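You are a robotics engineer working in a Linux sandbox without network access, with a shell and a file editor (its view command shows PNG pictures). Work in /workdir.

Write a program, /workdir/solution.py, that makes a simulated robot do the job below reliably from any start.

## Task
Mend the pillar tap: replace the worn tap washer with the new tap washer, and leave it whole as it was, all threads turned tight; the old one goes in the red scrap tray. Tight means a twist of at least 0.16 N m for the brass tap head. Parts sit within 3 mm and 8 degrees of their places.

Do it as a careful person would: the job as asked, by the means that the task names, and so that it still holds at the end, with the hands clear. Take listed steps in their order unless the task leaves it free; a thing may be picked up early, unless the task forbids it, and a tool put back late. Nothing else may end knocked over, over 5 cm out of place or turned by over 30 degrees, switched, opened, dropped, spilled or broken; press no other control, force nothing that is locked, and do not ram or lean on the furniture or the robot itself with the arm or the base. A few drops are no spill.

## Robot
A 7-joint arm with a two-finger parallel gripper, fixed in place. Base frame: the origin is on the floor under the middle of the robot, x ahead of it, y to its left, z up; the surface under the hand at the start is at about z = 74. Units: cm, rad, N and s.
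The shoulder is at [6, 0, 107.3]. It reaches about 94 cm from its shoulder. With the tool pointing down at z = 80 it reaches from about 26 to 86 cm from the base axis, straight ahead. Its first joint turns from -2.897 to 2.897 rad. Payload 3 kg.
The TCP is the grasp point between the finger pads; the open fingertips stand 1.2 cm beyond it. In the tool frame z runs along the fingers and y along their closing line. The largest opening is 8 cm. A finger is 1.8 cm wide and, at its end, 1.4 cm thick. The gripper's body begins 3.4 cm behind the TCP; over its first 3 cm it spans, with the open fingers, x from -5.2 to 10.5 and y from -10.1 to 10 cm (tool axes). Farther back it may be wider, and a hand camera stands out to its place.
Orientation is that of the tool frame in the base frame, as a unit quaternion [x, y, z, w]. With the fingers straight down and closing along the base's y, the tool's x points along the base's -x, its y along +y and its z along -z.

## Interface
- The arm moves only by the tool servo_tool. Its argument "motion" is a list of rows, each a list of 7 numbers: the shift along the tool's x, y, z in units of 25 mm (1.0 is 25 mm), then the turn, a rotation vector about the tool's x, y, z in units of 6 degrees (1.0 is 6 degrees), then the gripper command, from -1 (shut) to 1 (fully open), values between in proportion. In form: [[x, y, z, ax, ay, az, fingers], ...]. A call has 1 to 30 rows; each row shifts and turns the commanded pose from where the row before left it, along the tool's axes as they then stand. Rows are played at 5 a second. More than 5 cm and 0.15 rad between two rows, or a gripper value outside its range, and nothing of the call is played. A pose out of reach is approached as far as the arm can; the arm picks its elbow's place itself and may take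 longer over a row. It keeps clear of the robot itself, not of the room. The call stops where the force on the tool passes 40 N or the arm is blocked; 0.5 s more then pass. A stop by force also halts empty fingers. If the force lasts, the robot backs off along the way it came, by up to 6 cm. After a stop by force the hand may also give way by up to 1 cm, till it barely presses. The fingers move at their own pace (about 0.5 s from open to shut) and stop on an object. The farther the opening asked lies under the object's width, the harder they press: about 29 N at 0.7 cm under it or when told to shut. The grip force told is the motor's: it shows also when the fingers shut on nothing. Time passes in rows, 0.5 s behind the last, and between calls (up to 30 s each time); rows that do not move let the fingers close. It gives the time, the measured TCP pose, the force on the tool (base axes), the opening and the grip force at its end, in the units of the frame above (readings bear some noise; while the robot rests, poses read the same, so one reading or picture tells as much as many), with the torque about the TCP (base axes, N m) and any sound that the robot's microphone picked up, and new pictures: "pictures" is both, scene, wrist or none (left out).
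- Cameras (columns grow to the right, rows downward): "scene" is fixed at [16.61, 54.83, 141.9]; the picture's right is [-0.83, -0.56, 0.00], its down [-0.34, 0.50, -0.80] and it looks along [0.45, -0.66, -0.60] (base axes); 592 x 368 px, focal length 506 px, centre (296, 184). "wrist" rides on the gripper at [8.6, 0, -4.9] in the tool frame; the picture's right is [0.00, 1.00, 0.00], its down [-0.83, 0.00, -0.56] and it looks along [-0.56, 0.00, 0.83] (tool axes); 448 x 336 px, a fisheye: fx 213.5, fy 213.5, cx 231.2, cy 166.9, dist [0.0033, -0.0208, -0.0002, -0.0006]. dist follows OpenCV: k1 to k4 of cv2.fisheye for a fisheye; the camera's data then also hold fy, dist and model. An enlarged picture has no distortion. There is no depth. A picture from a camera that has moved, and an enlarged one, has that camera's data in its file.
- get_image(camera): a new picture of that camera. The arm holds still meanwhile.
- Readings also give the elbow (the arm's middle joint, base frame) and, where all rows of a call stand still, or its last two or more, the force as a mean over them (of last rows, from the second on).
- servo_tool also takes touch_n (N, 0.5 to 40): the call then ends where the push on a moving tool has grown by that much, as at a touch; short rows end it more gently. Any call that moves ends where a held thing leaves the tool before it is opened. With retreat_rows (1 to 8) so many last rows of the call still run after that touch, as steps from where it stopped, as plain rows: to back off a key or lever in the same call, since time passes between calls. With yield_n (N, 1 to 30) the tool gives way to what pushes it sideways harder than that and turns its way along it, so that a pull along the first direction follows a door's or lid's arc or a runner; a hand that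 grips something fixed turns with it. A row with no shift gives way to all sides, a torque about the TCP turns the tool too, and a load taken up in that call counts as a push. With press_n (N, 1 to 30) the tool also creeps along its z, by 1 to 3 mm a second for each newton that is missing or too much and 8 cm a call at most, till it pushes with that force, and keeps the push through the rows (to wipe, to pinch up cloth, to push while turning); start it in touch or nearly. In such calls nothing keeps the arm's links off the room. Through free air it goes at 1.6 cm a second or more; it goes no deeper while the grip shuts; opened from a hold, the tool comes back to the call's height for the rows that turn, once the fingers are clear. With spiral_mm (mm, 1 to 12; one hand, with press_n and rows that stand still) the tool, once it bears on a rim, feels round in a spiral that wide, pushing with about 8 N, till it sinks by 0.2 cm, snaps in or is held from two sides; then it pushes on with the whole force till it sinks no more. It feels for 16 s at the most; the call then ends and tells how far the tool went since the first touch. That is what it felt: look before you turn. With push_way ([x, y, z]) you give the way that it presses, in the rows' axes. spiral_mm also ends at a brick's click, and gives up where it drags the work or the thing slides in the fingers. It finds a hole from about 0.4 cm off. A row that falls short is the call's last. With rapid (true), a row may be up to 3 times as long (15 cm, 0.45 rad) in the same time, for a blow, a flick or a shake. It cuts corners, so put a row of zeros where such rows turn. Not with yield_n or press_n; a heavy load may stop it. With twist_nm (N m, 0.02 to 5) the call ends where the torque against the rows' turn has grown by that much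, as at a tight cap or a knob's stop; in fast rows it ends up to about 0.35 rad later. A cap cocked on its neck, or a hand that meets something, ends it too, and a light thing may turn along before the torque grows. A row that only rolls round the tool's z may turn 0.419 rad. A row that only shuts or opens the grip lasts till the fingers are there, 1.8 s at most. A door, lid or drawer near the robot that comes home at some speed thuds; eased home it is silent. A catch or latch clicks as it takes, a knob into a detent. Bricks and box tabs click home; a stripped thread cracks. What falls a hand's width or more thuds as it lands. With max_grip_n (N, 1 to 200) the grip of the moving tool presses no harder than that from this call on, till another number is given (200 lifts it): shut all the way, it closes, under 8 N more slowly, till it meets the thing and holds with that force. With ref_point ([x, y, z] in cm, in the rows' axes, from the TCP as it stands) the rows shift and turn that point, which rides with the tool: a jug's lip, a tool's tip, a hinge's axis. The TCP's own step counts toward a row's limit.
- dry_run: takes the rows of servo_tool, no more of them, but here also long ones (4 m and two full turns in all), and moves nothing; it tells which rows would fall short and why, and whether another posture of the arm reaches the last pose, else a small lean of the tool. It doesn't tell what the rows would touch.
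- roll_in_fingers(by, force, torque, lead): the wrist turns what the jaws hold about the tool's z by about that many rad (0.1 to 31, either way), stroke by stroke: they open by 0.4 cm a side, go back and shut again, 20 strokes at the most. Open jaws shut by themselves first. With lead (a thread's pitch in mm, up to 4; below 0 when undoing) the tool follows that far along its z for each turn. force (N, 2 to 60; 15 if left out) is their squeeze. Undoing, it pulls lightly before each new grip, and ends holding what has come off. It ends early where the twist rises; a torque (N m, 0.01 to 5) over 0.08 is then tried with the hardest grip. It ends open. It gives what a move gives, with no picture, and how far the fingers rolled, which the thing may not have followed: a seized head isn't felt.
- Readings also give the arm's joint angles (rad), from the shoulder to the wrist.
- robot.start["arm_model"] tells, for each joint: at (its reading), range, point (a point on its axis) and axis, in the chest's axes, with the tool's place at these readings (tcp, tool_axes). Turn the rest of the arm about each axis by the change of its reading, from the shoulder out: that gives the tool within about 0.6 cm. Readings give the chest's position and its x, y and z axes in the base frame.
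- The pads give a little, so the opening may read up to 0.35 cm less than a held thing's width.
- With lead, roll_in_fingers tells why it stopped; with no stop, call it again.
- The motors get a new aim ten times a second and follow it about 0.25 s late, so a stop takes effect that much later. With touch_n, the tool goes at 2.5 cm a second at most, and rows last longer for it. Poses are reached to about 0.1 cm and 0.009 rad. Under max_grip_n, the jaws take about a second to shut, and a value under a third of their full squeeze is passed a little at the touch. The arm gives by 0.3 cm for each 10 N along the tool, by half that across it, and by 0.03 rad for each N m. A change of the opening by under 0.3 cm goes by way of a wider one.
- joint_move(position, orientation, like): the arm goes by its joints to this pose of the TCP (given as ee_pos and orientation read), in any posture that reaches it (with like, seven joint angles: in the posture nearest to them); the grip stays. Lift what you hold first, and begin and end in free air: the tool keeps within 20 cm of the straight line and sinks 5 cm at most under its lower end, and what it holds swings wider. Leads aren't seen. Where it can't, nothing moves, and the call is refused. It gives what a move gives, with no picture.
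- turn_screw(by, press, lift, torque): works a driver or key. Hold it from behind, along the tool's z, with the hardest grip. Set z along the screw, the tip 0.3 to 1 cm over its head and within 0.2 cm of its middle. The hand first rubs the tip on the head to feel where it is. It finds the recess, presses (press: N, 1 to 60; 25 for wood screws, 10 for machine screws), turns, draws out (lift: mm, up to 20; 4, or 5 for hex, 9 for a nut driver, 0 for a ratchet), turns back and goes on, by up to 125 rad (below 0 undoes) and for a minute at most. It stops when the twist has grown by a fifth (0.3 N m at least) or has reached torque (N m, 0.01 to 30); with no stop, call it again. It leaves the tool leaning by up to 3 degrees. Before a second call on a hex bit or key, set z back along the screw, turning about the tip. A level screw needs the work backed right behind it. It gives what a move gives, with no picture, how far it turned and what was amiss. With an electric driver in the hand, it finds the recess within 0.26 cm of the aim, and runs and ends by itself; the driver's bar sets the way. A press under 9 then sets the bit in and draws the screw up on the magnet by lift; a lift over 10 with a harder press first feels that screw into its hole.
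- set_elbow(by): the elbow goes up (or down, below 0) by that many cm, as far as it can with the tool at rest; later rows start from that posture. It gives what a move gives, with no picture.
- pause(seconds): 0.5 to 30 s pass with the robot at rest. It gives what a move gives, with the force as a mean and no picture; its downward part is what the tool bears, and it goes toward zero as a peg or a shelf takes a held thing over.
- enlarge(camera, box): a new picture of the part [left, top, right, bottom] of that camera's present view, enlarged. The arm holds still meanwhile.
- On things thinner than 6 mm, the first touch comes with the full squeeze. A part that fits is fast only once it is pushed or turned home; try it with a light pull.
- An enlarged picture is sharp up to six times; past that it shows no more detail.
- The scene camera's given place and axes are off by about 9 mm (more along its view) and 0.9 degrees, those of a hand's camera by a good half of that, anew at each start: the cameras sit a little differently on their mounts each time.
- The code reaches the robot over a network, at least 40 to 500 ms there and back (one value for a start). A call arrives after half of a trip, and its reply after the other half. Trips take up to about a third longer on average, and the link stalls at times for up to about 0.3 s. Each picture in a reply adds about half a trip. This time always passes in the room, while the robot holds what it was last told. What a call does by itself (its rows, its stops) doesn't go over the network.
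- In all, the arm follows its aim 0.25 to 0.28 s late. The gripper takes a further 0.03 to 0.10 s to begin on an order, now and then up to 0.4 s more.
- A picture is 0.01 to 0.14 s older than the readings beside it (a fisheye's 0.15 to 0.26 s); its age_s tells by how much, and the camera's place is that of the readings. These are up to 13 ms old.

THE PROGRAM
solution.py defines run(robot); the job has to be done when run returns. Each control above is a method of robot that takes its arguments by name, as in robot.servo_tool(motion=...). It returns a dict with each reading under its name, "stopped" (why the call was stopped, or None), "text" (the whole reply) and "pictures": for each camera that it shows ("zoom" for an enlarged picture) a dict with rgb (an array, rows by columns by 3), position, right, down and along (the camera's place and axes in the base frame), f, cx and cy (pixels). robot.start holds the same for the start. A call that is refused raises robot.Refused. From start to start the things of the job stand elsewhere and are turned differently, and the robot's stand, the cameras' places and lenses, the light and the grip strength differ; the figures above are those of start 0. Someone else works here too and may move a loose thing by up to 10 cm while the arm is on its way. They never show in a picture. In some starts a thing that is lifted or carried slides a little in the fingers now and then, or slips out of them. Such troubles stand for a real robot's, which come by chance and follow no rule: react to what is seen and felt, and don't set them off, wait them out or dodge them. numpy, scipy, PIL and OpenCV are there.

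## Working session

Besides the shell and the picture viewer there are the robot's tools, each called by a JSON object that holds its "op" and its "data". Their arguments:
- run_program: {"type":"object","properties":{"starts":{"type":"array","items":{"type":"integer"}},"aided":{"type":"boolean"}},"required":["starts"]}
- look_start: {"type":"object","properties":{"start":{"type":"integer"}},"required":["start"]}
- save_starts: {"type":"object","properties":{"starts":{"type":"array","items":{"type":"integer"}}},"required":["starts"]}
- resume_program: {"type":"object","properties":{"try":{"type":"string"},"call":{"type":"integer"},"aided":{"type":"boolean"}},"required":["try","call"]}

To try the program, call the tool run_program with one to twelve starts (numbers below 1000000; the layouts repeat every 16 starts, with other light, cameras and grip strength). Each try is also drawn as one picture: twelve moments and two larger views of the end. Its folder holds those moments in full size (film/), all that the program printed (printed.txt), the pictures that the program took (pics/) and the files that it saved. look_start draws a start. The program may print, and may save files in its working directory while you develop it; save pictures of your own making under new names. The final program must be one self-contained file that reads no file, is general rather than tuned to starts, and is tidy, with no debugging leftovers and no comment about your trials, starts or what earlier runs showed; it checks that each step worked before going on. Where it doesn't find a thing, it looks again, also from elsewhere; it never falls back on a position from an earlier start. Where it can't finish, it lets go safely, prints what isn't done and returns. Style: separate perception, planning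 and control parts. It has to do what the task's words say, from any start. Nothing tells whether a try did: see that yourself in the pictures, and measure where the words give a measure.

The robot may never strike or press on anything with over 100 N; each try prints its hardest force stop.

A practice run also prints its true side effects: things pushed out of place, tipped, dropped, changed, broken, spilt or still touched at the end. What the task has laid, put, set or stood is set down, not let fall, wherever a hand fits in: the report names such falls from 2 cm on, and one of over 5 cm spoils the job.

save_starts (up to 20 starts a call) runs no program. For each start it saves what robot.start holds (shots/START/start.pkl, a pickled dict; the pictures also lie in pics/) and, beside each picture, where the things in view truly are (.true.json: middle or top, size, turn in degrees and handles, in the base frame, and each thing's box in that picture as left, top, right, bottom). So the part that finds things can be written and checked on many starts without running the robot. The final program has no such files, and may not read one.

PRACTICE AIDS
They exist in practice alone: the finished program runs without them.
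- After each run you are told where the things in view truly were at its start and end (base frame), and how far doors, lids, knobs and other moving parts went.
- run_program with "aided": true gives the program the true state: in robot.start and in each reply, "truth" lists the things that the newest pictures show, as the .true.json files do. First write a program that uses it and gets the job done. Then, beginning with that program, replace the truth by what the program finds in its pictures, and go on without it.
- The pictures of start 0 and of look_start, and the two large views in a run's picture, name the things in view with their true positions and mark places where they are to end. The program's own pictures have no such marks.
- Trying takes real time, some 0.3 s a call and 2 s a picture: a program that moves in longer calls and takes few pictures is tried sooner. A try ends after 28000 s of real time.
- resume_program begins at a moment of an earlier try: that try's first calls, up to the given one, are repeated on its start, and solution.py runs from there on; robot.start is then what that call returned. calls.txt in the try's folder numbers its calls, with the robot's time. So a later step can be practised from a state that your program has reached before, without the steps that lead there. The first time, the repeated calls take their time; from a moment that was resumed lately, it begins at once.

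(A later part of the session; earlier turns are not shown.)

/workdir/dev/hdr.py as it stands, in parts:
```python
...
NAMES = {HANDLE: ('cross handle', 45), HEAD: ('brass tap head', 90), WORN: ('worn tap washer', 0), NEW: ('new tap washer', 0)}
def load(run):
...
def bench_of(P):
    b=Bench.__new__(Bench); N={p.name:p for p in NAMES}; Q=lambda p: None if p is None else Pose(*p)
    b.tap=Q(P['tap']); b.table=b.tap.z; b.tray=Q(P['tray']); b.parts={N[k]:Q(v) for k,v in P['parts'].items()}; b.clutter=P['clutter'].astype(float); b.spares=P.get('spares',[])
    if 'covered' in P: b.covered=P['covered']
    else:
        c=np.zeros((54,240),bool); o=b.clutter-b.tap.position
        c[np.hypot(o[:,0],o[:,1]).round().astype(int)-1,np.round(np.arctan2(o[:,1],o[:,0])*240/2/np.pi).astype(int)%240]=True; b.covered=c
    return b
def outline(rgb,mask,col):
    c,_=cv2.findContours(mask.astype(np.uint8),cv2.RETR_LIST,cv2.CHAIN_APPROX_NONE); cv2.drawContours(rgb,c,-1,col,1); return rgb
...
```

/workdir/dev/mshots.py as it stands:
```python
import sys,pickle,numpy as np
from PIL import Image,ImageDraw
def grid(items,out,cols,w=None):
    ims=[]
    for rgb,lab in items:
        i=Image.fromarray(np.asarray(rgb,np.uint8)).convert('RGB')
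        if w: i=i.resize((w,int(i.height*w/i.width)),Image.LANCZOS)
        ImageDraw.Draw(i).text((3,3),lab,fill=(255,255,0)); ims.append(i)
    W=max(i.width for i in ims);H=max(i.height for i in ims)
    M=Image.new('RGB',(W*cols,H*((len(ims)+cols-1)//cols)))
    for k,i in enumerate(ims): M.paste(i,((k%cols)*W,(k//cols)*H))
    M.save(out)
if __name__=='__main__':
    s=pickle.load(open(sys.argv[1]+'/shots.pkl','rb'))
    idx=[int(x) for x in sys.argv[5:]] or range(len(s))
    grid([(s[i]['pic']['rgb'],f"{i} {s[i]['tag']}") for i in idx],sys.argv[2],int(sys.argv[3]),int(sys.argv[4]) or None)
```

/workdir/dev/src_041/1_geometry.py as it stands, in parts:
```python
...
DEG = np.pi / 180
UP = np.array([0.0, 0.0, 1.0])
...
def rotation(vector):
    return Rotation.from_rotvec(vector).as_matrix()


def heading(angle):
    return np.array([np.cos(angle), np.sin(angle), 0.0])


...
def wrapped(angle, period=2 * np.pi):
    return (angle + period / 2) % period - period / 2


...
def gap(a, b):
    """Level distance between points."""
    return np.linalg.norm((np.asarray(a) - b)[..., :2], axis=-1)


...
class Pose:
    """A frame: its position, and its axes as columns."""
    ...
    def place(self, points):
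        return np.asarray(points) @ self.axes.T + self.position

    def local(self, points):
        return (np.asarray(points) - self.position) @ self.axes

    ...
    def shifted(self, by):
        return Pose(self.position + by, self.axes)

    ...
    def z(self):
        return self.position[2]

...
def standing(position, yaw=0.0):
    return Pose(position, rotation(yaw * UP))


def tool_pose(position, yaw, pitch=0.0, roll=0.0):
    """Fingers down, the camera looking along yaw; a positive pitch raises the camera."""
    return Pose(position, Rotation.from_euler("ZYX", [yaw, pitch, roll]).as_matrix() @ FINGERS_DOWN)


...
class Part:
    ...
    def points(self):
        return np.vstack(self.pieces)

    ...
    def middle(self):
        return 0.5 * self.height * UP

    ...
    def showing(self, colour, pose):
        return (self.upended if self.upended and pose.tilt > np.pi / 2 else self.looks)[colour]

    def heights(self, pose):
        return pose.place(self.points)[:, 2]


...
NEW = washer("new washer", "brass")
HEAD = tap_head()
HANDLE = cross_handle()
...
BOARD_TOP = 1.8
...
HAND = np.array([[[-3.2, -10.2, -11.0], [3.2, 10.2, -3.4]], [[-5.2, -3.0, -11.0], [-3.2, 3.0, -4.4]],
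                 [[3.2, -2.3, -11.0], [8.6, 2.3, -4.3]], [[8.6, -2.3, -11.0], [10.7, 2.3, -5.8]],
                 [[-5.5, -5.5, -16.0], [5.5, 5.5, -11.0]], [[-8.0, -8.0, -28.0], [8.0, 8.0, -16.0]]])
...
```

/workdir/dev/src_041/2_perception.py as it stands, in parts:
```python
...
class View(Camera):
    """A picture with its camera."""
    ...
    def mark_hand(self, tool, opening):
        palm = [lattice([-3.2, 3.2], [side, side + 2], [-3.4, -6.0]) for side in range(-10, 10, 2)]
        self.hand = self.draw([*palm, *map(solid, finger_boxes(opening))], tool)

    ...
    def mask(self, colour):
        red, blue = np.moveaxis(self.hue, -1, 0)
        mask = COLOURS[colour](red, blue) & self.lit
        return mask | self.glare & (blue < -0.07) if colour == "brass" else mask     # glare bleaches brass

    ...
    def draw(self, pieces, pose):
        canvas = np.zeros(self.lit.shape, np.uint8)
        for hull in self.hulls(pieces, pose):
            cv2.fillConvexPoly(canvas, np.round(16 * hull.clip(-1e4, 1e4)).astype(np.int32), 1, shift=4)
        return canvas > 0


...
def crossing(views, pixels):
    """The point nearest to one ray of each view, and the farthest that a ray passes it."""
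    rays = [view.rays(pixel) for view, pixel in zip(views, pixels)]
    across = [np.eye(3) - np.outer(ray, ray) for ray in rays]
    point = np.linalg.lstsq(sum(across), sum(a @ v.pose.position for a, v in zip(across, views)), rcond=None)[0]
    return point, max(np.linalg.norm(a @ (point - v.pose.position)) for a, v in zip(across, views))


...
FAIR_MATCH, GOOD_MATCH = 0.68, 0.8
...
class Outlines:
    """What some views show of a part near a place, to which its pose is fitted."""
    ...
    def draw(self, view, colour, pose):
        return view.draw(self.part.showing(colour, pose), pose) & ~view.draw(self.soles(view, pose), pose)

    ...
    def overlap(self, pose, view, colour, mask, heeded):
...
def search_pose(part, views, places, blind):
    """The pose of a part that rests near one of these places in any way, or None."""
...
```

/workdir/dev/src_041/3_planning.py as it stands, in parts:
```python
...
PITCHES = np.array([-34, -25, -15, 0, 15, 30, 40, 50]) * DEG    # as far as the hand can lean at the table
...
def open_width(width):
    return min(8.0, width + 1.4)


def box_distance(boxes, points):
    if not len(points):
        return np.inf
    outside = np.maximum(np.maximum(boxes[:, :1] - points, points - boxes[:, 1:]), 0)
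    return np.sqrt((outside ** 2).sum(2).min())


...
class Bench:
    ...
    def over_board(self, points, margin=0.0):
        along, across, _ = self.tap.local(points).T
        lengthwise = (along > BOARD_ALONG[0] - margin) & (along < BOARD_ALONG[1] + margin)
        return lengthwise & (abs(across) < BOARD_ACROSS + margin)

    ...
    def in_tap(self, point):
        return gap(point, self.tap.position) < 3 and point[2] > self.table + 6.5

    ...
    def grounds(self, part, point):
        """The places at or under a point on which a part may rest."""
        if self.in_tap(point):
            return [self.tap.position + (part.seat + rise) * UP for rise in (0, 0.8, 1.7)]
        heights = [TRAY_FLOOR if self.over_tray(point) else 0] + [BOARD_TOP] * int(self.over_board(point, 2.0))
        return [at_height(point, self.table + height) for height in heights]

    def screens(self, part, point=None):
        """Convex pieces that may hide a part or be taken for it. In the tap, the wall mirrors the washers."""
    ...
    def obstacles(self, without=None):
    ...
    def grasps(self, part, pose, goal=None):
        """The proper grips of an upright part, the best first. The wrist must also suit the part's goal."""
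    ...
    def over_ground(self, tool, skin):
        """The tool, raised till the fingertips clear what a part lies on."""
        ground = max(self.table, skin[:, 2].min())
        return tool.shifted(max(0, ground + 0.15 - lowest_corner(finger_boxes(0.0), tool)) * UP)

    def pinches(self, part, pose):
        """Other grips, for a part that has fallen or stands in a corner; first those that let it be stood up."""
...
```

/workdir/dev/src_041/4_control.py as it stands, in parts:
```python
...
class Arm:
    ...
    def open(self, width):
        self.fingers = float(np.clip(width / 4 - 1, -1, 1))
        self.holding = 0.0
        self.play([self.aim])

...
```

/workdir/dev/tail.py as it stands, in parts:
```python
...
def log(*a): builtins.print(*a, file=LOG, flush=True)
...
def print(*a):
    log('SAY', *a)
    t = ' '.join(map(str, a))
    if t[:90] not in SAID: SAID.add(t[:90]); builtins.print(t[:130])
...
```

View /workdir/tmp/a.png

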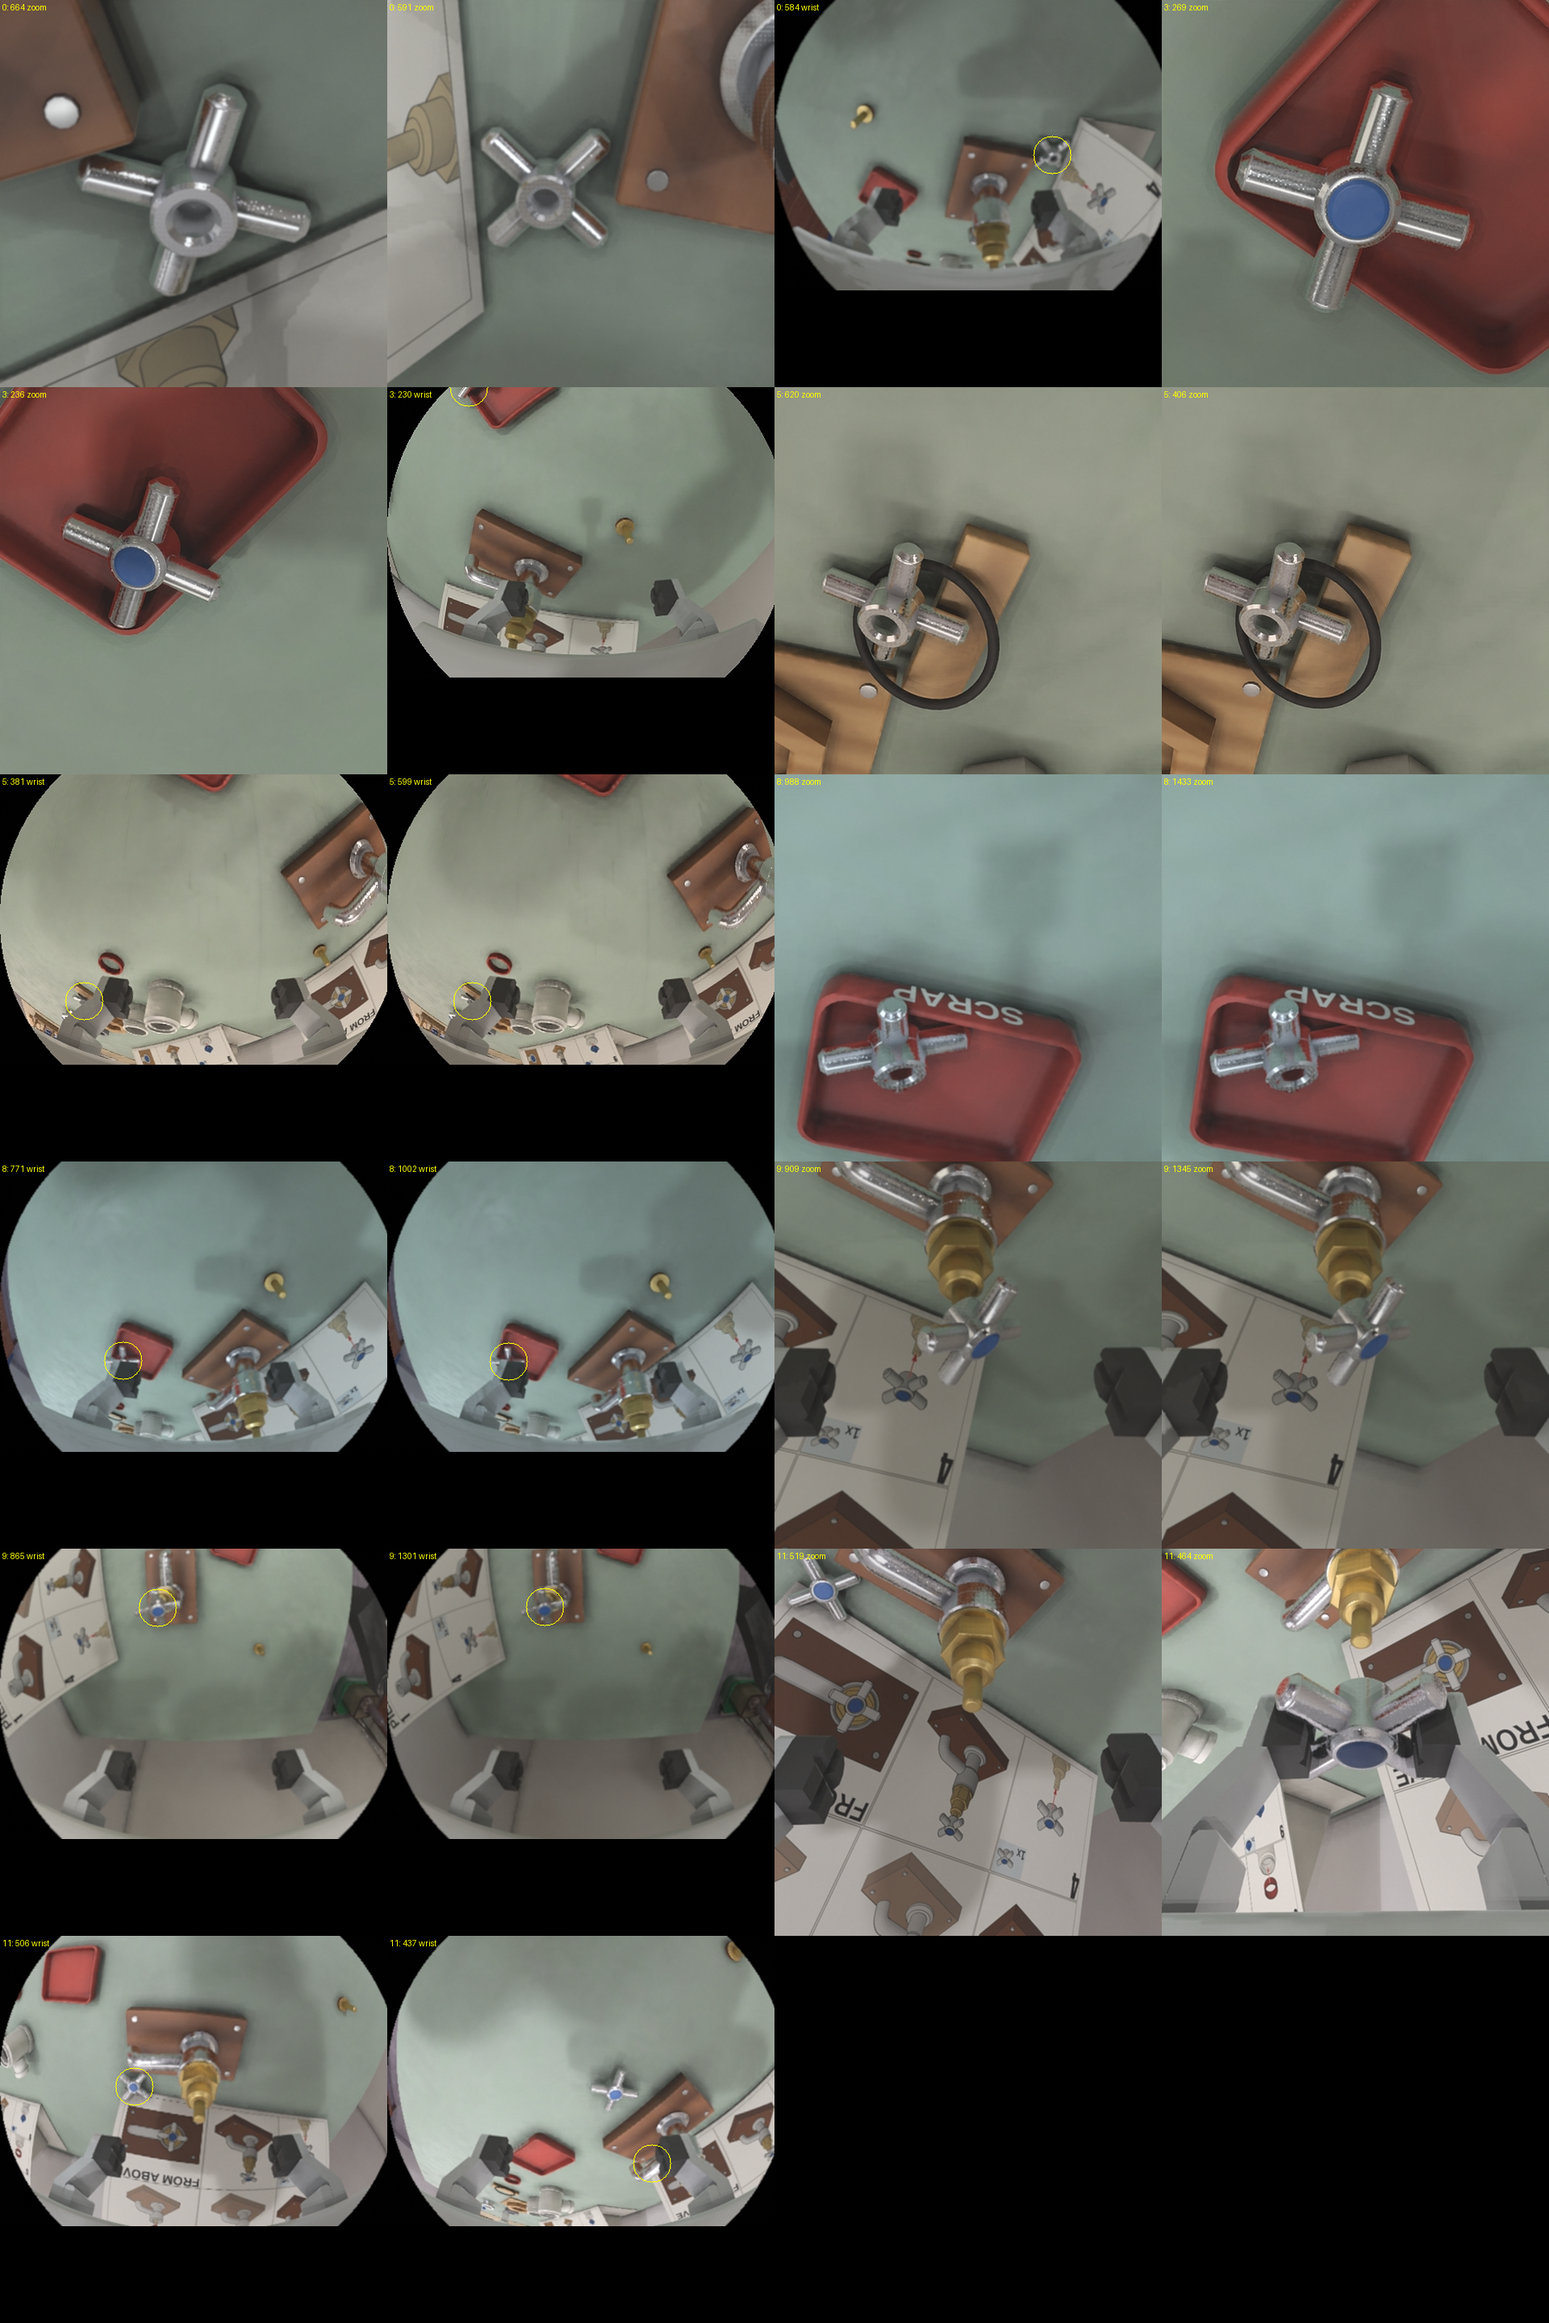

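```bash
cd /workdir && cat > tmp/d2.py <<'E'
exec(open('dev/hdr.py').read())
import re
# every inspection (pair of zooms) of the handle: keep the views, truth, bench
cases=[]
for st in range(12):
    S,P=load(f'042_start{st}')
    L=open(f'runs/042_start{st}/log.txt').read()
    b=bench_of(P); seen=[]
    by={s['call']:i for i,s in enumerate(S)}
    for m in re.finditer(r'EST([cst]) handle at call (\d+) (None|\[.*?\]).*?match=(\S+)',L):
        c=int(m[2]); 
        if m[1]=='t' and m[3]=='None': continue
        i=by[c]; a,z=S[i-1],S[i]
        K=z['K']['cross handle']
        px=[np.array(s['pic']['rgb']).shape[1::-1] for s in (a,z)]
        aim,_=crossing([a['view'],z['view']],[np.array(p)/2 for p in px])
        d=np.linalg.norm(aim-K['centre'])
        key=(m[1],tuple(np.round(aim/1.5)),tuple(K['centre']))
        if key in seen: continue
        seen.append(key)
        cases.append(dict(st=st,call=c,kind=m[1],found=m[3]!='None',match=float(m[4]),K=K,aim=aim,d=d,pics=[(s['pic'],s['p'],s['q'],s['w']) for s in (a,z)],P=P))
pickle.dump(cases,open('tmp/cases042.pkl','wb'))
for c in cases:
    if c['kind']=='s' and (c['d']<5 or c['match']>0.5): print(c['st'],c['call'],c['found'],c['match'],'d=%.1f'%c['d'],c['K']['tilt'],c['K']['centre'],c['aim'])
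print(len(cases))
E
python tmp/d2.py; grep -h RESULT runs/042_start*/log.txt | sort | awk '{print $2,$3}' | tr '\n' ';'
```

```text
0 91 True 0.85 d=0.8 180 [58.3, 7.9, 74.9] [58.69  8.62 74.79]
0 146 True 0.8 d=0.3 180 [56.7, 25.1, 75.0] [56.45 25.31 74.97]
0 370 True 0.81 d=0.2 180 [54.3, 20.9, 74.9] [54.24 21.07 74.94]
0 479 True 0.82 d=0.4 180 [55.0, 28.9, 74.9] [55.14 28.51 74.96]
0 591 True 0.76 d=1.5 180 [73.6, 15.0, 74.9] [72.23 15.04 74.27]
0 599 True 0.73 d=0.3 180 [73.6, 15.0, 74.9] [73.56 15.01 74.57]
1 89 True 0.87 d=0.3 180 [51.3, 17.6, 74.9] [51.2  17.64 74.62]
1 276 True 0.88 d=0.1 180 [53.6, 15.6, 74.9] [53.73 15.62 74.96]
1 511 True 0.86 d=0.3 180 [46.4, 19.1, 74.9] [46.65 18.96 74.86]
2 141 False 0.54 d=29.8 0 [51.5, 50.1, 88.3] [78.14 54.83 75.94]
2 201 False 0.53 d=44.5 0 [51.5, 50.1, 88.3] [16.82 25.87 74.66]
2 354 False 0.51 d=47.8 0 [51.4, 50.0, 88.3] [38.83  5.94 74.68]
2 432 False 0.55 d=31.1 0 [51.4, 50.0, 88.3] [78.56 55.9  74.42]
2 503 False 0.52 d=44.2 0 [51.4, 50.0, 88.3] [16.84 25.95 74.7 ]
2 720 True 0.87 d=0.8 180 [48.2, 28.6, 74.9] [48.17 29.39 74.95]
2 1071 False 0.57 d=30.9 0 [51.5, 50.1, 88.3] [78.57 55.85 74.56]
3 236 True 0.95 d=2.3 16 [56.0, 32.5, 75.6] [58.06 33.19 74.93]
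4 89 True 0.81 d=0.3 180 [28.0, 51.7, 74.9] [27.97 51.72 75.16]
4 195 True 0.84 d=0.2 180 [33.1, 50.6, 74.9] [32.92 50.57 74.79]
4 353 False 0.51 d=43.4 0 [48.0, 53.6, 88.3] [20.44 22.94 74.79]
4 447 True 0.84 d=1.6 180 [50.1, 40.9, 74.9] [48.58 41.46 74.87]
4 553 True 0.84 d=0.4 180 [45.1, 38.2, 74.9] [44.9  38.41 75.11]
4 582 True 0.86 d=0.3 180 [41.8, 36.0, 74.9] [41.76 36.15 75.13]
4 709 False 0.51 d=50.4 180 [8.6, 48.6, 74.9] [37.6   7.43 75.09]
4 730 True 0.81 d=0.3 180 [8.6, 48.6, 74.9] [ 8.92 48.66 74.83]
5 90 True 0.9 d=0.7 27 [60.2, 26.5, 75.3] [59.94 26.8  74.77]
5 212 False 0.66 d=3.1 163 [57.6, -17.6, 75.4] [ 56.14 -14.98  74.71]
5 218 False 0.68 d=0.4 163 [57.6, -17.6, 75.4] [ 57.57 -17.52  74.99]
5 246 False 0.53 d=49.0 163 [57.6, -17.6, 75.4] [25.78 19.6  74.76]
5 257 False 0.52 d=52.5 163 [57.6, -17.6, 75.4] [25.68 24.06 74.82]
5 264 False 0.52 d=66.6 163 [57.6, -17.6, 75.4] [25.44 40.73 74.81]
5 275 False 0.54 d=73.3 163 [57.6, -17.6, 75.4] [25.42 48.24 74.84]
5 315 False 0.54 d=60.4 163 [57.6, -17.6, 75.4] [25.84 33.72 74.98]
5 346 False 0.53 d=46.0 163 [57.6, -17.6, 75.4] [25.5  15.41 74.8 ]
5 470 False 0.52 d=72.3 163 [57.6, -17.6, 75.4] [25.48 47.19 75.06]
5 502 False 0.56 d=41.0 163 [57.6, -17.6, 75.4] [24.94  7.23 74.89]
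6 164 False 0.53 d=44.5 0 [48.0, 67.7, 88.3] [ 8.01 82.16 75.24]
6 172 False 0.52 d=48.7 0 [48.0, 67.7, 88.3] [ 1.64 75.26 75.4 ]
6 321 False 0.52 d=42.3 0 [47.9, 67.7, 88.3] [13.86 89.22 75.39]
6 327 False 0.53 d=45.4 0 [47.9, 67.7, 88.3] [ 6.82 81.49 74.7 ]
6 333 False 0.53 d=48.9 0 [47.9, 67.7, 88.3] [ 1.23 74.81 75.45]
6 401 False 0.51 d=43.3 0 [47.9, 67.7, 88.3] [19.23 38.07 75.09]
6 677 False 0.51 d=42.4 0 [48.0, 67.8, 88.3] [14.02 89.51 75.35]
6 683 False 0.54 d=45.4 0 [48.0, 67.8, 88.3] [ 6.85 81.5  74.71]
6 689 False 0.52 d=49.1 0 [48.0, 67.8, 88.3] [ 1.17 74.76 75.33]
6 748 False 0.51 d=43.5 0 [48.0, 67.8, 88.3] [19.12 38.11 74.96]
7 91 True 0.82 d=0.5 180 [49.3, 18.8, 74.9] [49.41 18.91 75.34]
7 185 True 0.83 d=0.5 180 [44.9, 27.0, 74.9] [44.71 27.15 75.37]
7 385 True 0.82 d=0.5 180 [55.3, 10.0, 74.9] [55.16 10.33 75.28]
7 518 False 0.57 d=44.6 0 [66.8, 9.0, 88.3] [24.71  4.05 74.47]
7 534 False 0.59 d=47.3 0 [66.8, 9.0, 88.3] [23.81 -2.71 72.51]
7 571 False 0.52 d=43.6 0 [66.8, 9.0, 88.3] [26.05 17.5  75.18]
7 677 True 0.94 d=0.4 30 [64.7, 16.6, 75.3] [64.77 16.74 74.95]
8 122 True 0.88 d=0.4 180 [16.6, 52.7, 74.9] [16.45 52.29 74.94]
8 434 True 0.89 d=0.5 180 [33.5, 28.3, 74.9] [33.69 28.71 75.15]
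8 502 True 0.89 d=0.1 180 [26.3, 29.3, 74.9] [26.28 29.29 75.03]
8 610 True 0.91 d=0.9 19 [46.6, 34.5, 75.6] [47.43 34.5  75.22]
8 779 False 0.64 d=1.5 156 [49.5, 32.3, 75.9] [49.04 31.08 75.13]
8 889 False 0.53 d=32.1 156 [49.5, 32.3, 75.9] [79.39 43.25 71.99]
8 991 False 0.25 d=4.1 156 [49.5, 32.3, 75.9] [45.92 30.64 74.88]
8 1010 False 0.62 d=2.1 156 [49.5, 32.3, 75.9] [49.54 30.4  75.1 ]
8 1138 False 0.62 d=4.1 156 [49.5, 32.3, 75.9] [53.33 31.19 74.87]
8 1254 False 0.67 d=1.2 156 [49.5, 32.3, 75.9] [50.27 32.12 75.06]
9 165 True 0.83 d=0.6 180 [40.4, 69.2, 74.9] [39.88 68.88 74.98]
9 278 True 0.82 d=0.1 180 [38.4, 61.6, 74.9] [38.3  61.58 74.94]
9 308 True 0.81 d=0.5 180 [38.7, 62.5, 74.9] [38.23 62.32 74.98]
9 433 False 0.53 d=41.9 33 [47.5, 53.8, 88.6] [85.77 43.92 74.77]
9 518 False 0.66 d=1.4 33 [47.5, 53.8, 88.6] [47.71 53.7  90.03]
9 1330 False 0.53 d=43.5 33 [47.5, 53.8, 88.6] [15.81 27.26 74.92]
10 89 True 0.88 d=0.3 180 [43.0, 51.1, 74.9] [42.92 51.12 75.18]
11 544 True 0.91 d=1.6 21 [59.8, 59.4, 75.2] [58.5  58.79 74.52]
360
False 1117;False 170;False 476;False 625;False 678;True 103;True 104;True 110;True 112;True 115;True 127;True 128;True 134;True 135;True 136;True 139;True 143;True 143;True 144;True 146;True 154;True 158;True 163;True 187;True 196;True 198;True 234;True 258;True 272;True 40;True 41;True 41;True 43;True 44;True 45;True 45;True 45;True 45;True 45;True 46;True 47;True 48;True 48;True 49;True 49;True 50;True 53;True 64;True 64;True 71;True 76;True 77;True 78;True 78;True 83;True 83;True 84;True 84;True 86;True 87;True 87;True 87;True 88;True 91;True 93;True 97;
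```

```bash
cd /workdir && cat > dev/cases.py <<'E'
exec(open('/workdir/dev/hdr.py').read())
import time
def views_of(c):
    P=c['P']; out=[]
    for pic,p,q,w in c['pics']:
        v=View(pic,P['hues']['wrist'],Pose(*P['mount'])); v.mark_hand(Pose(p,Rotation.from_quat(q).as_matrix()),w); v.rgb=np.array(pic['rgb'],np.uint8); out.append(v)
    return out
def err(c,part,pose):
    K=c['K']
    return 'None' if pose is None else f"err={pose.place(part.middle)-K['centre']} tilt={pose.tilt/DEG:.0f}/{K['tilt']} dyaw={wrapped(pose.yaw-(K['yaw']+NAMES[part][1])*DEG,part.symmetry)/DEG:.0f}"
E
cat > tmp/d3.py <<'E'
exec(open('dev/cases.py').read())
C={(c['st'],c['call']):c for c in pickle.load(open('tmp/cases042.pkl','rb'))}
FAIR_MATCH=0.3; GOOD_MATCH=0.3
items=[]
for k in [(5,218),(8,779),(8,1254),(9,518)]:
    c=C[k]; b=bench_of(c['P']); V=views_of(c); near=c['aim']
    if k[0]==9: near=b.tap.position+(HANDLE.seat+0.95)*UP
    pose=search_pose(HANDLE,V,b.grounds(HANDLE,near),b.screens(HANDLE,near))
    o=Outlines(HANDLE,V,pose.place(HANDLE.middle),HANDLE.size+.7,blind=b.screens(HANDLE,near))
    print(k,err(c,HANDLE,pose),[round(o.overlap(pose,*m),2) for m in o.masks])
    for v in V:
        rgb=outline(v.rgb.copy(),v.mask('chrome'),(255,0,255)); outline(rgb,v.draw(HANDLE.showing('chrome',pose),pose),(255,255,0)); items.append((rgb,str(k)))
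grid(items,'tmp/a.png',4,480)
E
python tmp/d3.py
```

```text
(5, 218) err=[-0.05  0.04 -0.07] tilt=164/163 dyaw=-2 [np.float64(0.78), np.float64(1.0), np.float64(0.68), np.float64(1.0)]
(8, 779) err=[ 0.16 -0.19 -0.04] tilt=158/156 dyaw=0 [np.float64(0.84), np.float64(1.0), np.float64(0.64), np.float64(1.0)]
(8, 1254) err=[ 0.14 -0.18 -0.05] tilt=156/156 dyaw=0 [np.float64(0.67), np.float64(1.0), np.float64(0.86), np.float64(1.0)]
(9, 518) err=[ 0.03 -0.06  0.01] tilt=33/33 dyaw=2 [np.float64(0.95), np.float64(0.66), np.float64(0.98), np.float64(0.91)]
```

View /workdir/tmp/a.png

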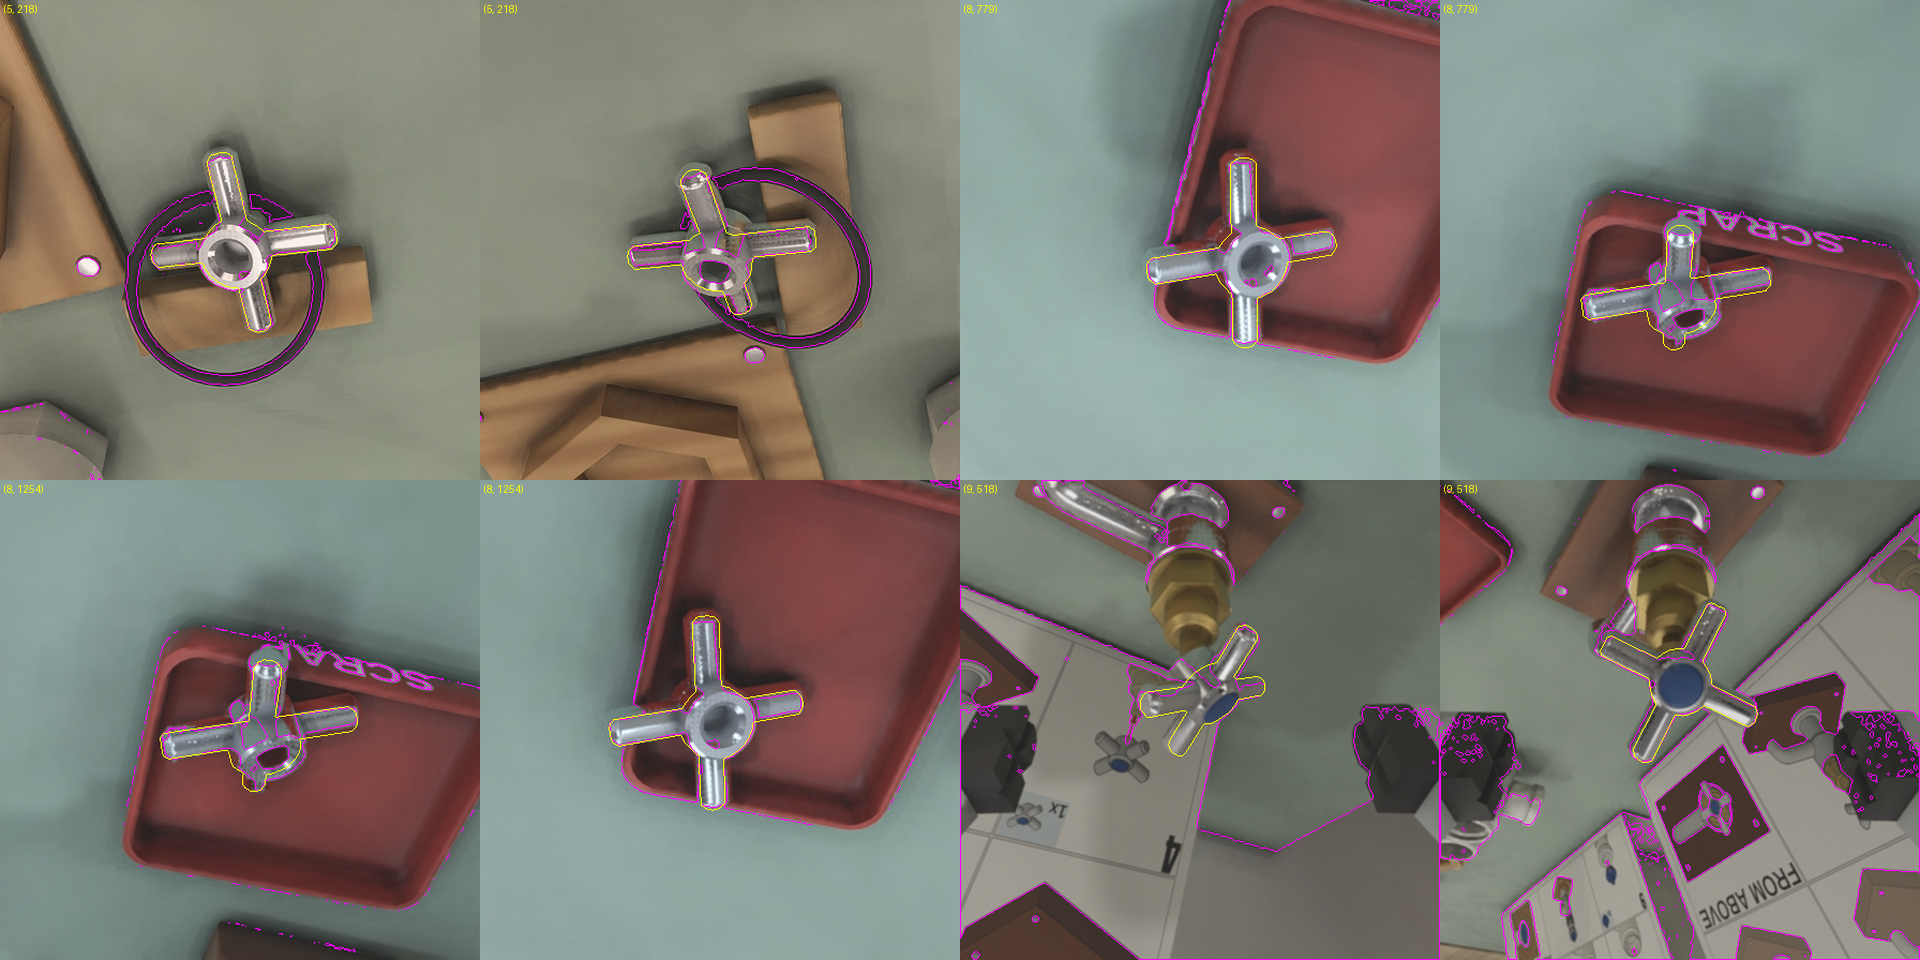

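```bash
cd /workdir && nproc && cat > tmp/d4.py <<'E'
exec(open('dev/cases.py').read())
import re,os
from multiprocessing import Pool
cv2.setNumThreads(1)
N={p.name:p for p in NAMES}
def collect(d):
    run=d.split('/')[-1]; out=[]
    try: S,P=load(run)
    except Exception as e: return []
    PP=pickle.load(open(d+'/points.pkl','rb'))
    L=open(d+'/log.txt').read(); seen=[]; by={s['call']:i for i,s in enumerate(S)}
    for m in re.finditer(r'ESTs (.*?) at call (\d+) (None|\[.*?\]).*?match=(\S+)',L):
        c=int(m[2]); part=N[m[1]]; i=by[c]; a,z=S[i-1],S[i]
        K=z['K'].get(NAMES[part][0])
        if K is None: continue
        px=[np.array(s['pic']['rgb']).shape[1::-1] for s in (a,z)]
        aim,_=crossing([a['view'],z['view']],[np.array(p)/2 for p in px])
        key=(m[1],tuple(np.round(aim/2)),tuple(K['centre']))
        if key in seen: continue
        seen.append(key)
        Pc=dict([p for p in PP if p['call']<=c][-1]); Pc.setdefault('hues',P['hues'])
        out.append(dict(run=run,call=c,part=part.name,found=m[3]!='None',match=float(m[4]),K=K,aim=aim,d=np.linalg.norm(aim-K['centre']),pics=[(s['pic'],s['p'],s['q'],s['w']) for s in (a,z)],P=Pc))
    return out
if __name__=='__main__':
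    ds=[d for r in ('028','030','031','032','042') for d in sorted(glob.glob(f'/workdir/runs/{r}_start*'))]
    with Pool(4) as p: C=sum(p.map(collect,ds),[])
    pickle.dump(C,open('tmp/cases.pkl','wb')); print(len(C),{n:sum(c['part']==n for c in C) for n in N})
E
python tmp/d4.py; free -g | head -2; df -h /workdir | tail -1
```

```text
2
550 {'handle': 467, 'tap head': 39, 'worn washer': 0, 'new washer': 44}
               total        used        free      shared  buff/cache   available
Mem:               3           0           1           0           2           3
/dev/vda        252G   12G   71G  14% /
```

```bash
cd /workdir && cat > tmp/d5.py <<'E'
exec(open('dev/cases.py').read())
from multiprocessing import Pool
cv2.setNumThreads(1)
N={p.name:p for p in NAMES}
FAIR_MATCH=GOOD_MATCH=0.0
C=[c for c in pickle.load(open('tmp/cases.pkl','rb')) if c['match']>0.4]
def one(i):
    c=C[i]; part=N[c['part']]; b=bench_of(c['P']); V=views_of(c); near=c['aim']
    if b.in_tap(near): near=b.tap.position+(part.seat+part.middle[2])*UP
    b.parts.pop(part,None)
    pose=search_pose(part,V,b.grounds(part,near),b.screens(part,near))
    if pose is None: return None
    o=Outlines(part,V,pose.place(part.middle),part.size+.7,blind=b.screens(part,near))
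    per=[min(o.overlap(pose,*m) for m in o.masks if m[0] is v) for v in V]
    e=np.linalg.norm(pose.place(part.middle)-c['K']['centre'])
    return c['run'],c['call'],c['part'],per,e,pose.tilt/DEG,c['K']['tilt']
if __name__=='__main__':
    print(len(C),flush=True)
    with Pool(2) as p: R=[r for r in p.map(one,range(len(C)),chunksize=4) if r]
    pickle.dump(R,open('tmp/R.pkl','wb'))
    for name in N:
        T=[r for r in R if r[2]==name and r[4]<0.6 and abs(r[5]-r[6])<15]; F=[r for r in R if r[2]==name and r not in T]
        print(name,len(T),len(F))
        for r in sorted(T,key=lambda r:np.mean(r[3]))[:8]: print('  T',r[0],r[1],np.round(r[3],2),'%.1f %.0f/%d'%r[4:])
        for r in sorted(F,key=lambda r:-np.mean(r[3]))[:10]: print('  F',r[0],r[1],np.round(r[3],2),'%.1f %.0f/%d'%r[4:])
E
OMP_NUM_THREADS=1 OPENBLAS_NUM_THREADS=1 timeout 570 python tmp/d5.py
```

```text
267
handle 63 125
  T 042_start5 412 [0.67 0.78] 0.1 165/163
  T 042_start5 623 [0.65 0.8 ] 0.1 164/163
  T 042_start5 218 [0.78 0.68] 0.1 164/163
  T 042_start8 1010 [0.84 0.62] 0.3 155/156
  T 042_start5 212 [0.66 0.81] 0.1 164/163
  T 042_start8 779 [0.84 0.64] 0.2 158/156
  T 042_start8 1138 [0.63 0.89] 0.3 155/156
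  T 042_start0 599 [0.8  0.73] 0.1 179/180
  F 042_start2 1071 [0.62 0.63] 30.9 56/0
  F 042_start11 95 [0.59 0.66] 27.5 57/0
  F 042_start2 432 [0.65 0.57] 30.4 60/0
  F 042_start7 534 [0.63 0.58] 46.7 72/0
  F 042_start2 141 [0.62 0.56] 30.0 64/0
  F 031_start49 778 [0.59 0.58] 79.3 73/0
  F 031_start49 95 [0.59 0.58] 81.7 110/0
  F 031_start49 1004 [0.58 0.58] 80.5 73/0
  F 042_start7 518 [0.56 0.57] 45.3 79/0
  F 028_start18 106 [0.53 0.58] 83.5 127/0
tap head 33 0
  T 031_start49 484 [0.95 0.85] 0.2 105/103
  T 030_start32 168 [0.91 0.93] 0.1 102/103
  T 032_start56 302 [0.91 0.95] 0.1 103/103
  T 032_start58 358 [0.95 0.92] 0.1 103/103
  T 032_start58 194 [0.94 0.94] 0.1 104/103
  T 031_start49 449 [0.94 0.93] 0.1 105/103
  T 032_start56 409 [0.94 0.94] 0.1 53/54
  T 032_start40 507 [0.94 0.94] 0.1 102/103
worn washer 0 0
new washer 32 0
  T 031_start30 295 [0.87 0.88] 0.2 112/105
  T 032_start49 390 [0.86 0.9 ] 0.1 113/105
  T 032_start49 628 [0.91 0.85] 0.1 112/104
  T 032_start49 683 [0.87 0.9 ] 0.2 108/104
  T 032_start49 553 [0.93 0.85] 0.1 112/105
  T 032_start49 520 [0.87 0.91] 0.0 111/105
  T 032_start49 322 [0.91 0.88] 0.2 109/105
  T 032_start49 423 [0.9  0.89] 0.2 109/105
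```

```bash
cd /workdir && cat dev/mc2.py | head -50; cat > tmp/d6.py <<'E'
exec(open('dev/cases.py').read())
import matplotlib; matplotlib.use('Agg')
E
python tmp/d6.py 2>&1 | tail -1; grep -o "tap leaflet[^}]*}" shots/0/pics/*scene.true.json | head -2; python - <<'E'
import json,glob
for s in range(16):
    for f in glob.glob(f'/workdir/shots/{s}/**/*.true.json',recursive=True):
        for t in json.load(open(f)) if isinstance(json.load(open(f)),list) else json.load(open(f)).get('things',[]):
            if 'tap leaflet' in t['name']: print(s,{k:v for k,v in t.items() if k!='box'})
E
```

```text
exec(open('dev/hdr.py').read())
from multiprocessing import Pool
import collections
runs=sorted(glob.glob('runs/030_start*'))
def one(a):
    run,seed=a; rng=np.random.default_rng(seed)
    P=pickle.load(open(run+'/points.pkl','rb')); part=[HEAD,NEW][seed%2]
    b=bench_of([p for p in P if ('screw' if part is HEAD else 'put the new') in p['step']][0]); b.parts.pop(part,None)
    place=b.tap.place(heading(rng.uniform(-3.3,0.1))*rng.uniform(8,20))
    axes=rotation([0,part.fallen[0],0]); pose=Pose([0,0,0],axes); pose=pose.shifted(-part.heights(pose).min()*UP)
    grip=tool_pose(pose.place(part.rods[0].points[0])+0.3*UP,np.pi*rng.integers(2)).inverse()@pose
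    out=[]
    for wanted in (11,15,19):
        spots=b.free_spots(place,wanted); spot=spots[gap(spots,place)>7][0]
        t=b.set_downs(part,grip,1.0,spot)
        g=b.pinches(part,t[0]@grip) if t else []
        out.append((bool(g) and best_pitch(part,g[0].tool.inverse()@t[0]@grip)[0]<1,b.tap.local(spot)[1],gap(spot,place)))
    return out
with Pool(2) as p: R=np.array(p.map(one,[(runs[i%12],i//12+100*(i%12)) for i in range(72)]),float)
print(R.mean(0))
ModuleNotFoundError: No module named 'matplotlib'
```

```bash
cd /workdir && cat > tmp/d7.py <<'E'
exec(open('dev/cases.py').read())
items=[]
for st,near in ((0,[73.55,15.07]),(11,[59.8,59.4]),(7,None),(8,None)):
    P=pickle.load(open(f'runs/042_start{st}/points.pkl','rb'))[-1]; b=bench_of(P)
    img=np.full((600,600,3),255,np.uint8); px=lambda p:tuple((np.array([300,450])+b.tap.local(p)[:2]*[12,-12]).round().astype(int).tolist())
    for p in b.obstacles(HANDLE):
        h=p[2]-b.table; cv2.circle(img,px(p),2,(int(np.clip(h*9,0,255)),int(200*(h<0.5)),int(255-np.clip(h*9,0,255))),-1)
    if near: cv2.circle(img,px(np.r_[near,74]),34,(0,0,0),1)
    items.append((img,str(st)))
grid(items,'tmp/a.png',4,480)
E
python tmp/d7.py
```

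```text
(no output)
```

View /workdir/tmp/a.png

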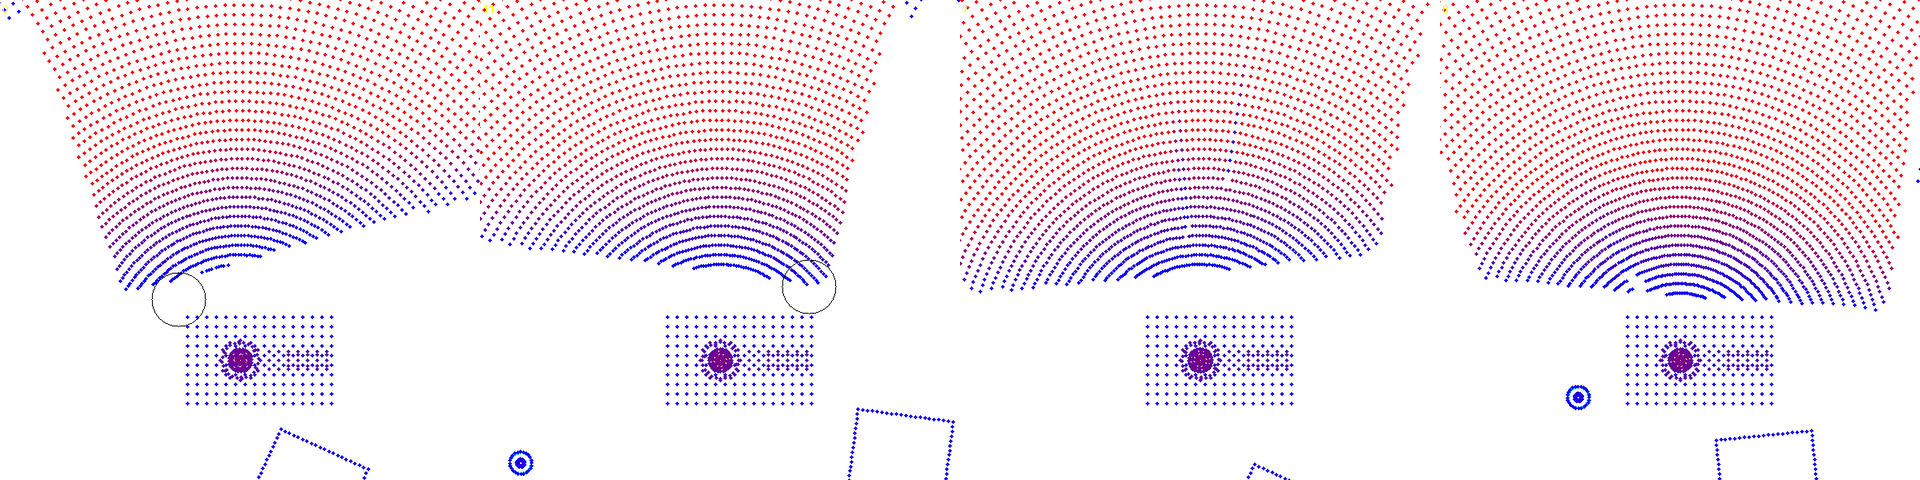

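```bash
cd /workdir && cat > dev/mc3.py <<'E'
exec(open('/workdir/dev/hdr.py').read())
from multiprocessing import Pool
import time
runs=sorted(glob.glob('runs/042_start*'))
def grabs(self, part, pose, give, pitches, step, offs):
    cl=self.clutter; c=cl-1.9*give*UP; self.clutter=c[c[:,2]>self.table]; obstacles=self.obstacles(part); self.clutter=cl
    obstacles=obstacles[gap(obstacles,pose.position)<30]
    skin = pose.place(part.skin); n=0
    for yaw, pitch, off in itertools.product(np.arange(0, 360, step) * DEG, pitches, offs):
        tool = self.over_ground(tool_pose(pose.place(part.balance * UP)+off*heading(yaw), yaw, pitch), skin)
        ahead, across, _ = standing(tool.position, yaw).local(skin).T
        passed = across[abs(ahead) < 1.3 + 3 * abs(np.sin(pitch))]
        tool = tool.shifted((passed.min() + passed.max()) / 2 * heading(yaw + np.pi / 2))
        opening = open_width(np.ptp(passed))
        ease = self.ease(tool, opening, obstacles) if box_distance(HAND, tool.local(skin)) > 0.3 else None
        if ease is not None: return True
    return False
FP=np.array([-34,-25,-15,-8,0,8,15,22,30,40,50])*DEG
def one(seed):
    rng=np.random.default_rng(seed); run=runs[seed%12]
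    b=bench_of(pickle.load(open(run+'/points.pkl','rb'))[-1]); part=[HANDLE,HANDLE,HEAD,NEW][seed//12%4]
    b.parts={k:v for k,v in b.parts.items() if k is not part and k is not HANDLE and (part is HANDLE or k is not HEAD)}
    for _ in range(200):
        al,ac=rng.uniform(-12,16),rng.uniform(2,14); place=b.tap.place([al,ac,0])
        if b.over_board(place[None],-0.5)[0]: place=place+BOARD_TOP*UP
        axes=rotation(rng.uniform(0,7)*UP)@rotation([0,rng.choice([0,part.fallen[0]]),0]); pose=Pose(place-axes@part.middle,axes); pose=pose.shifted((place[2]-part.heights(pose).min())*UP)
        pts=pose.place(part.skin); ob=b.obstacles(part)
        if place[2]==b.table and b.over_board(pts).any(): continue
        if (gap(pts,b.tap.position)<2.4).any(): continue
        if gap(b.clutter,place).min()>part.size*0.6 and gap(b.clutter,place).min()<8: break
    now=bool(b.grasps(part,pose) or b.pinches(part,pose) or b.grabs(part,pose))
    r=[now]
    for a in ((0,FP,7.5,[0]),(1.5,PITCHES,15,[0]),(1.5,FP,7.5,[0]),(3,PITCHES,15,[0]),(3,FP,7.5,[0])): r.append(now or grabs(b,part,pose,*a))
    return part.name,al,ac,r
with Pool(2) as p: R=p.map(one,range(192))
for n in ('handle','tap head','new washer'): print(n,np.mean([r[3] for r in R if r[0]==n],0))
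for r in sorted(R,key=lambda r:r[1]):
    if not r[3][0]: print(r[0],'%.1f %.1f'%r[1:3],np.array(r[3],int))
E
time OMP_NUM_THREADS=1 OPENBLAS_NUM_THREADS=1 timeout 570 python dev/mc3.py | awk 'NR<=3 || NR%2==0'
```

```text
real	9m30.020s
user	0m0.847s
sys	0m0.167s
```

```bash
cd /workdir && pkill -f mc3.py; sed -i 's/range(192)/range(96)/; s/^with Pool(2) as p: R=p.map(one,/cv2.setNumThreads(1)\nwith Pool(2) as p: R=p.map(one,/' dev/mc3.py && python - <<'E'
exec(open('/workdir/dev/mc3.py').read().split('cv2.setNumThreads')[0])
import cProfile
t=time.time(); print(one(0),time.time()-t)
t=time.time(); print(one(1),time.time()-t)
t=time.time(); print(one(26),time.time()-t)
E
```

```text
('handle', 8.425903707551957, 8.523499897585074, [False, False, False, False, False, True]) 20.906766891479492
('handle', -3.510544779833941, 7.4419746737678185, [False, False, False, False, False, False]) 21.705501794815063
('tap head', -7.262402358707325, 8.651981004308313, [True, True, True, True, True, True]) 2.34240460395813
```

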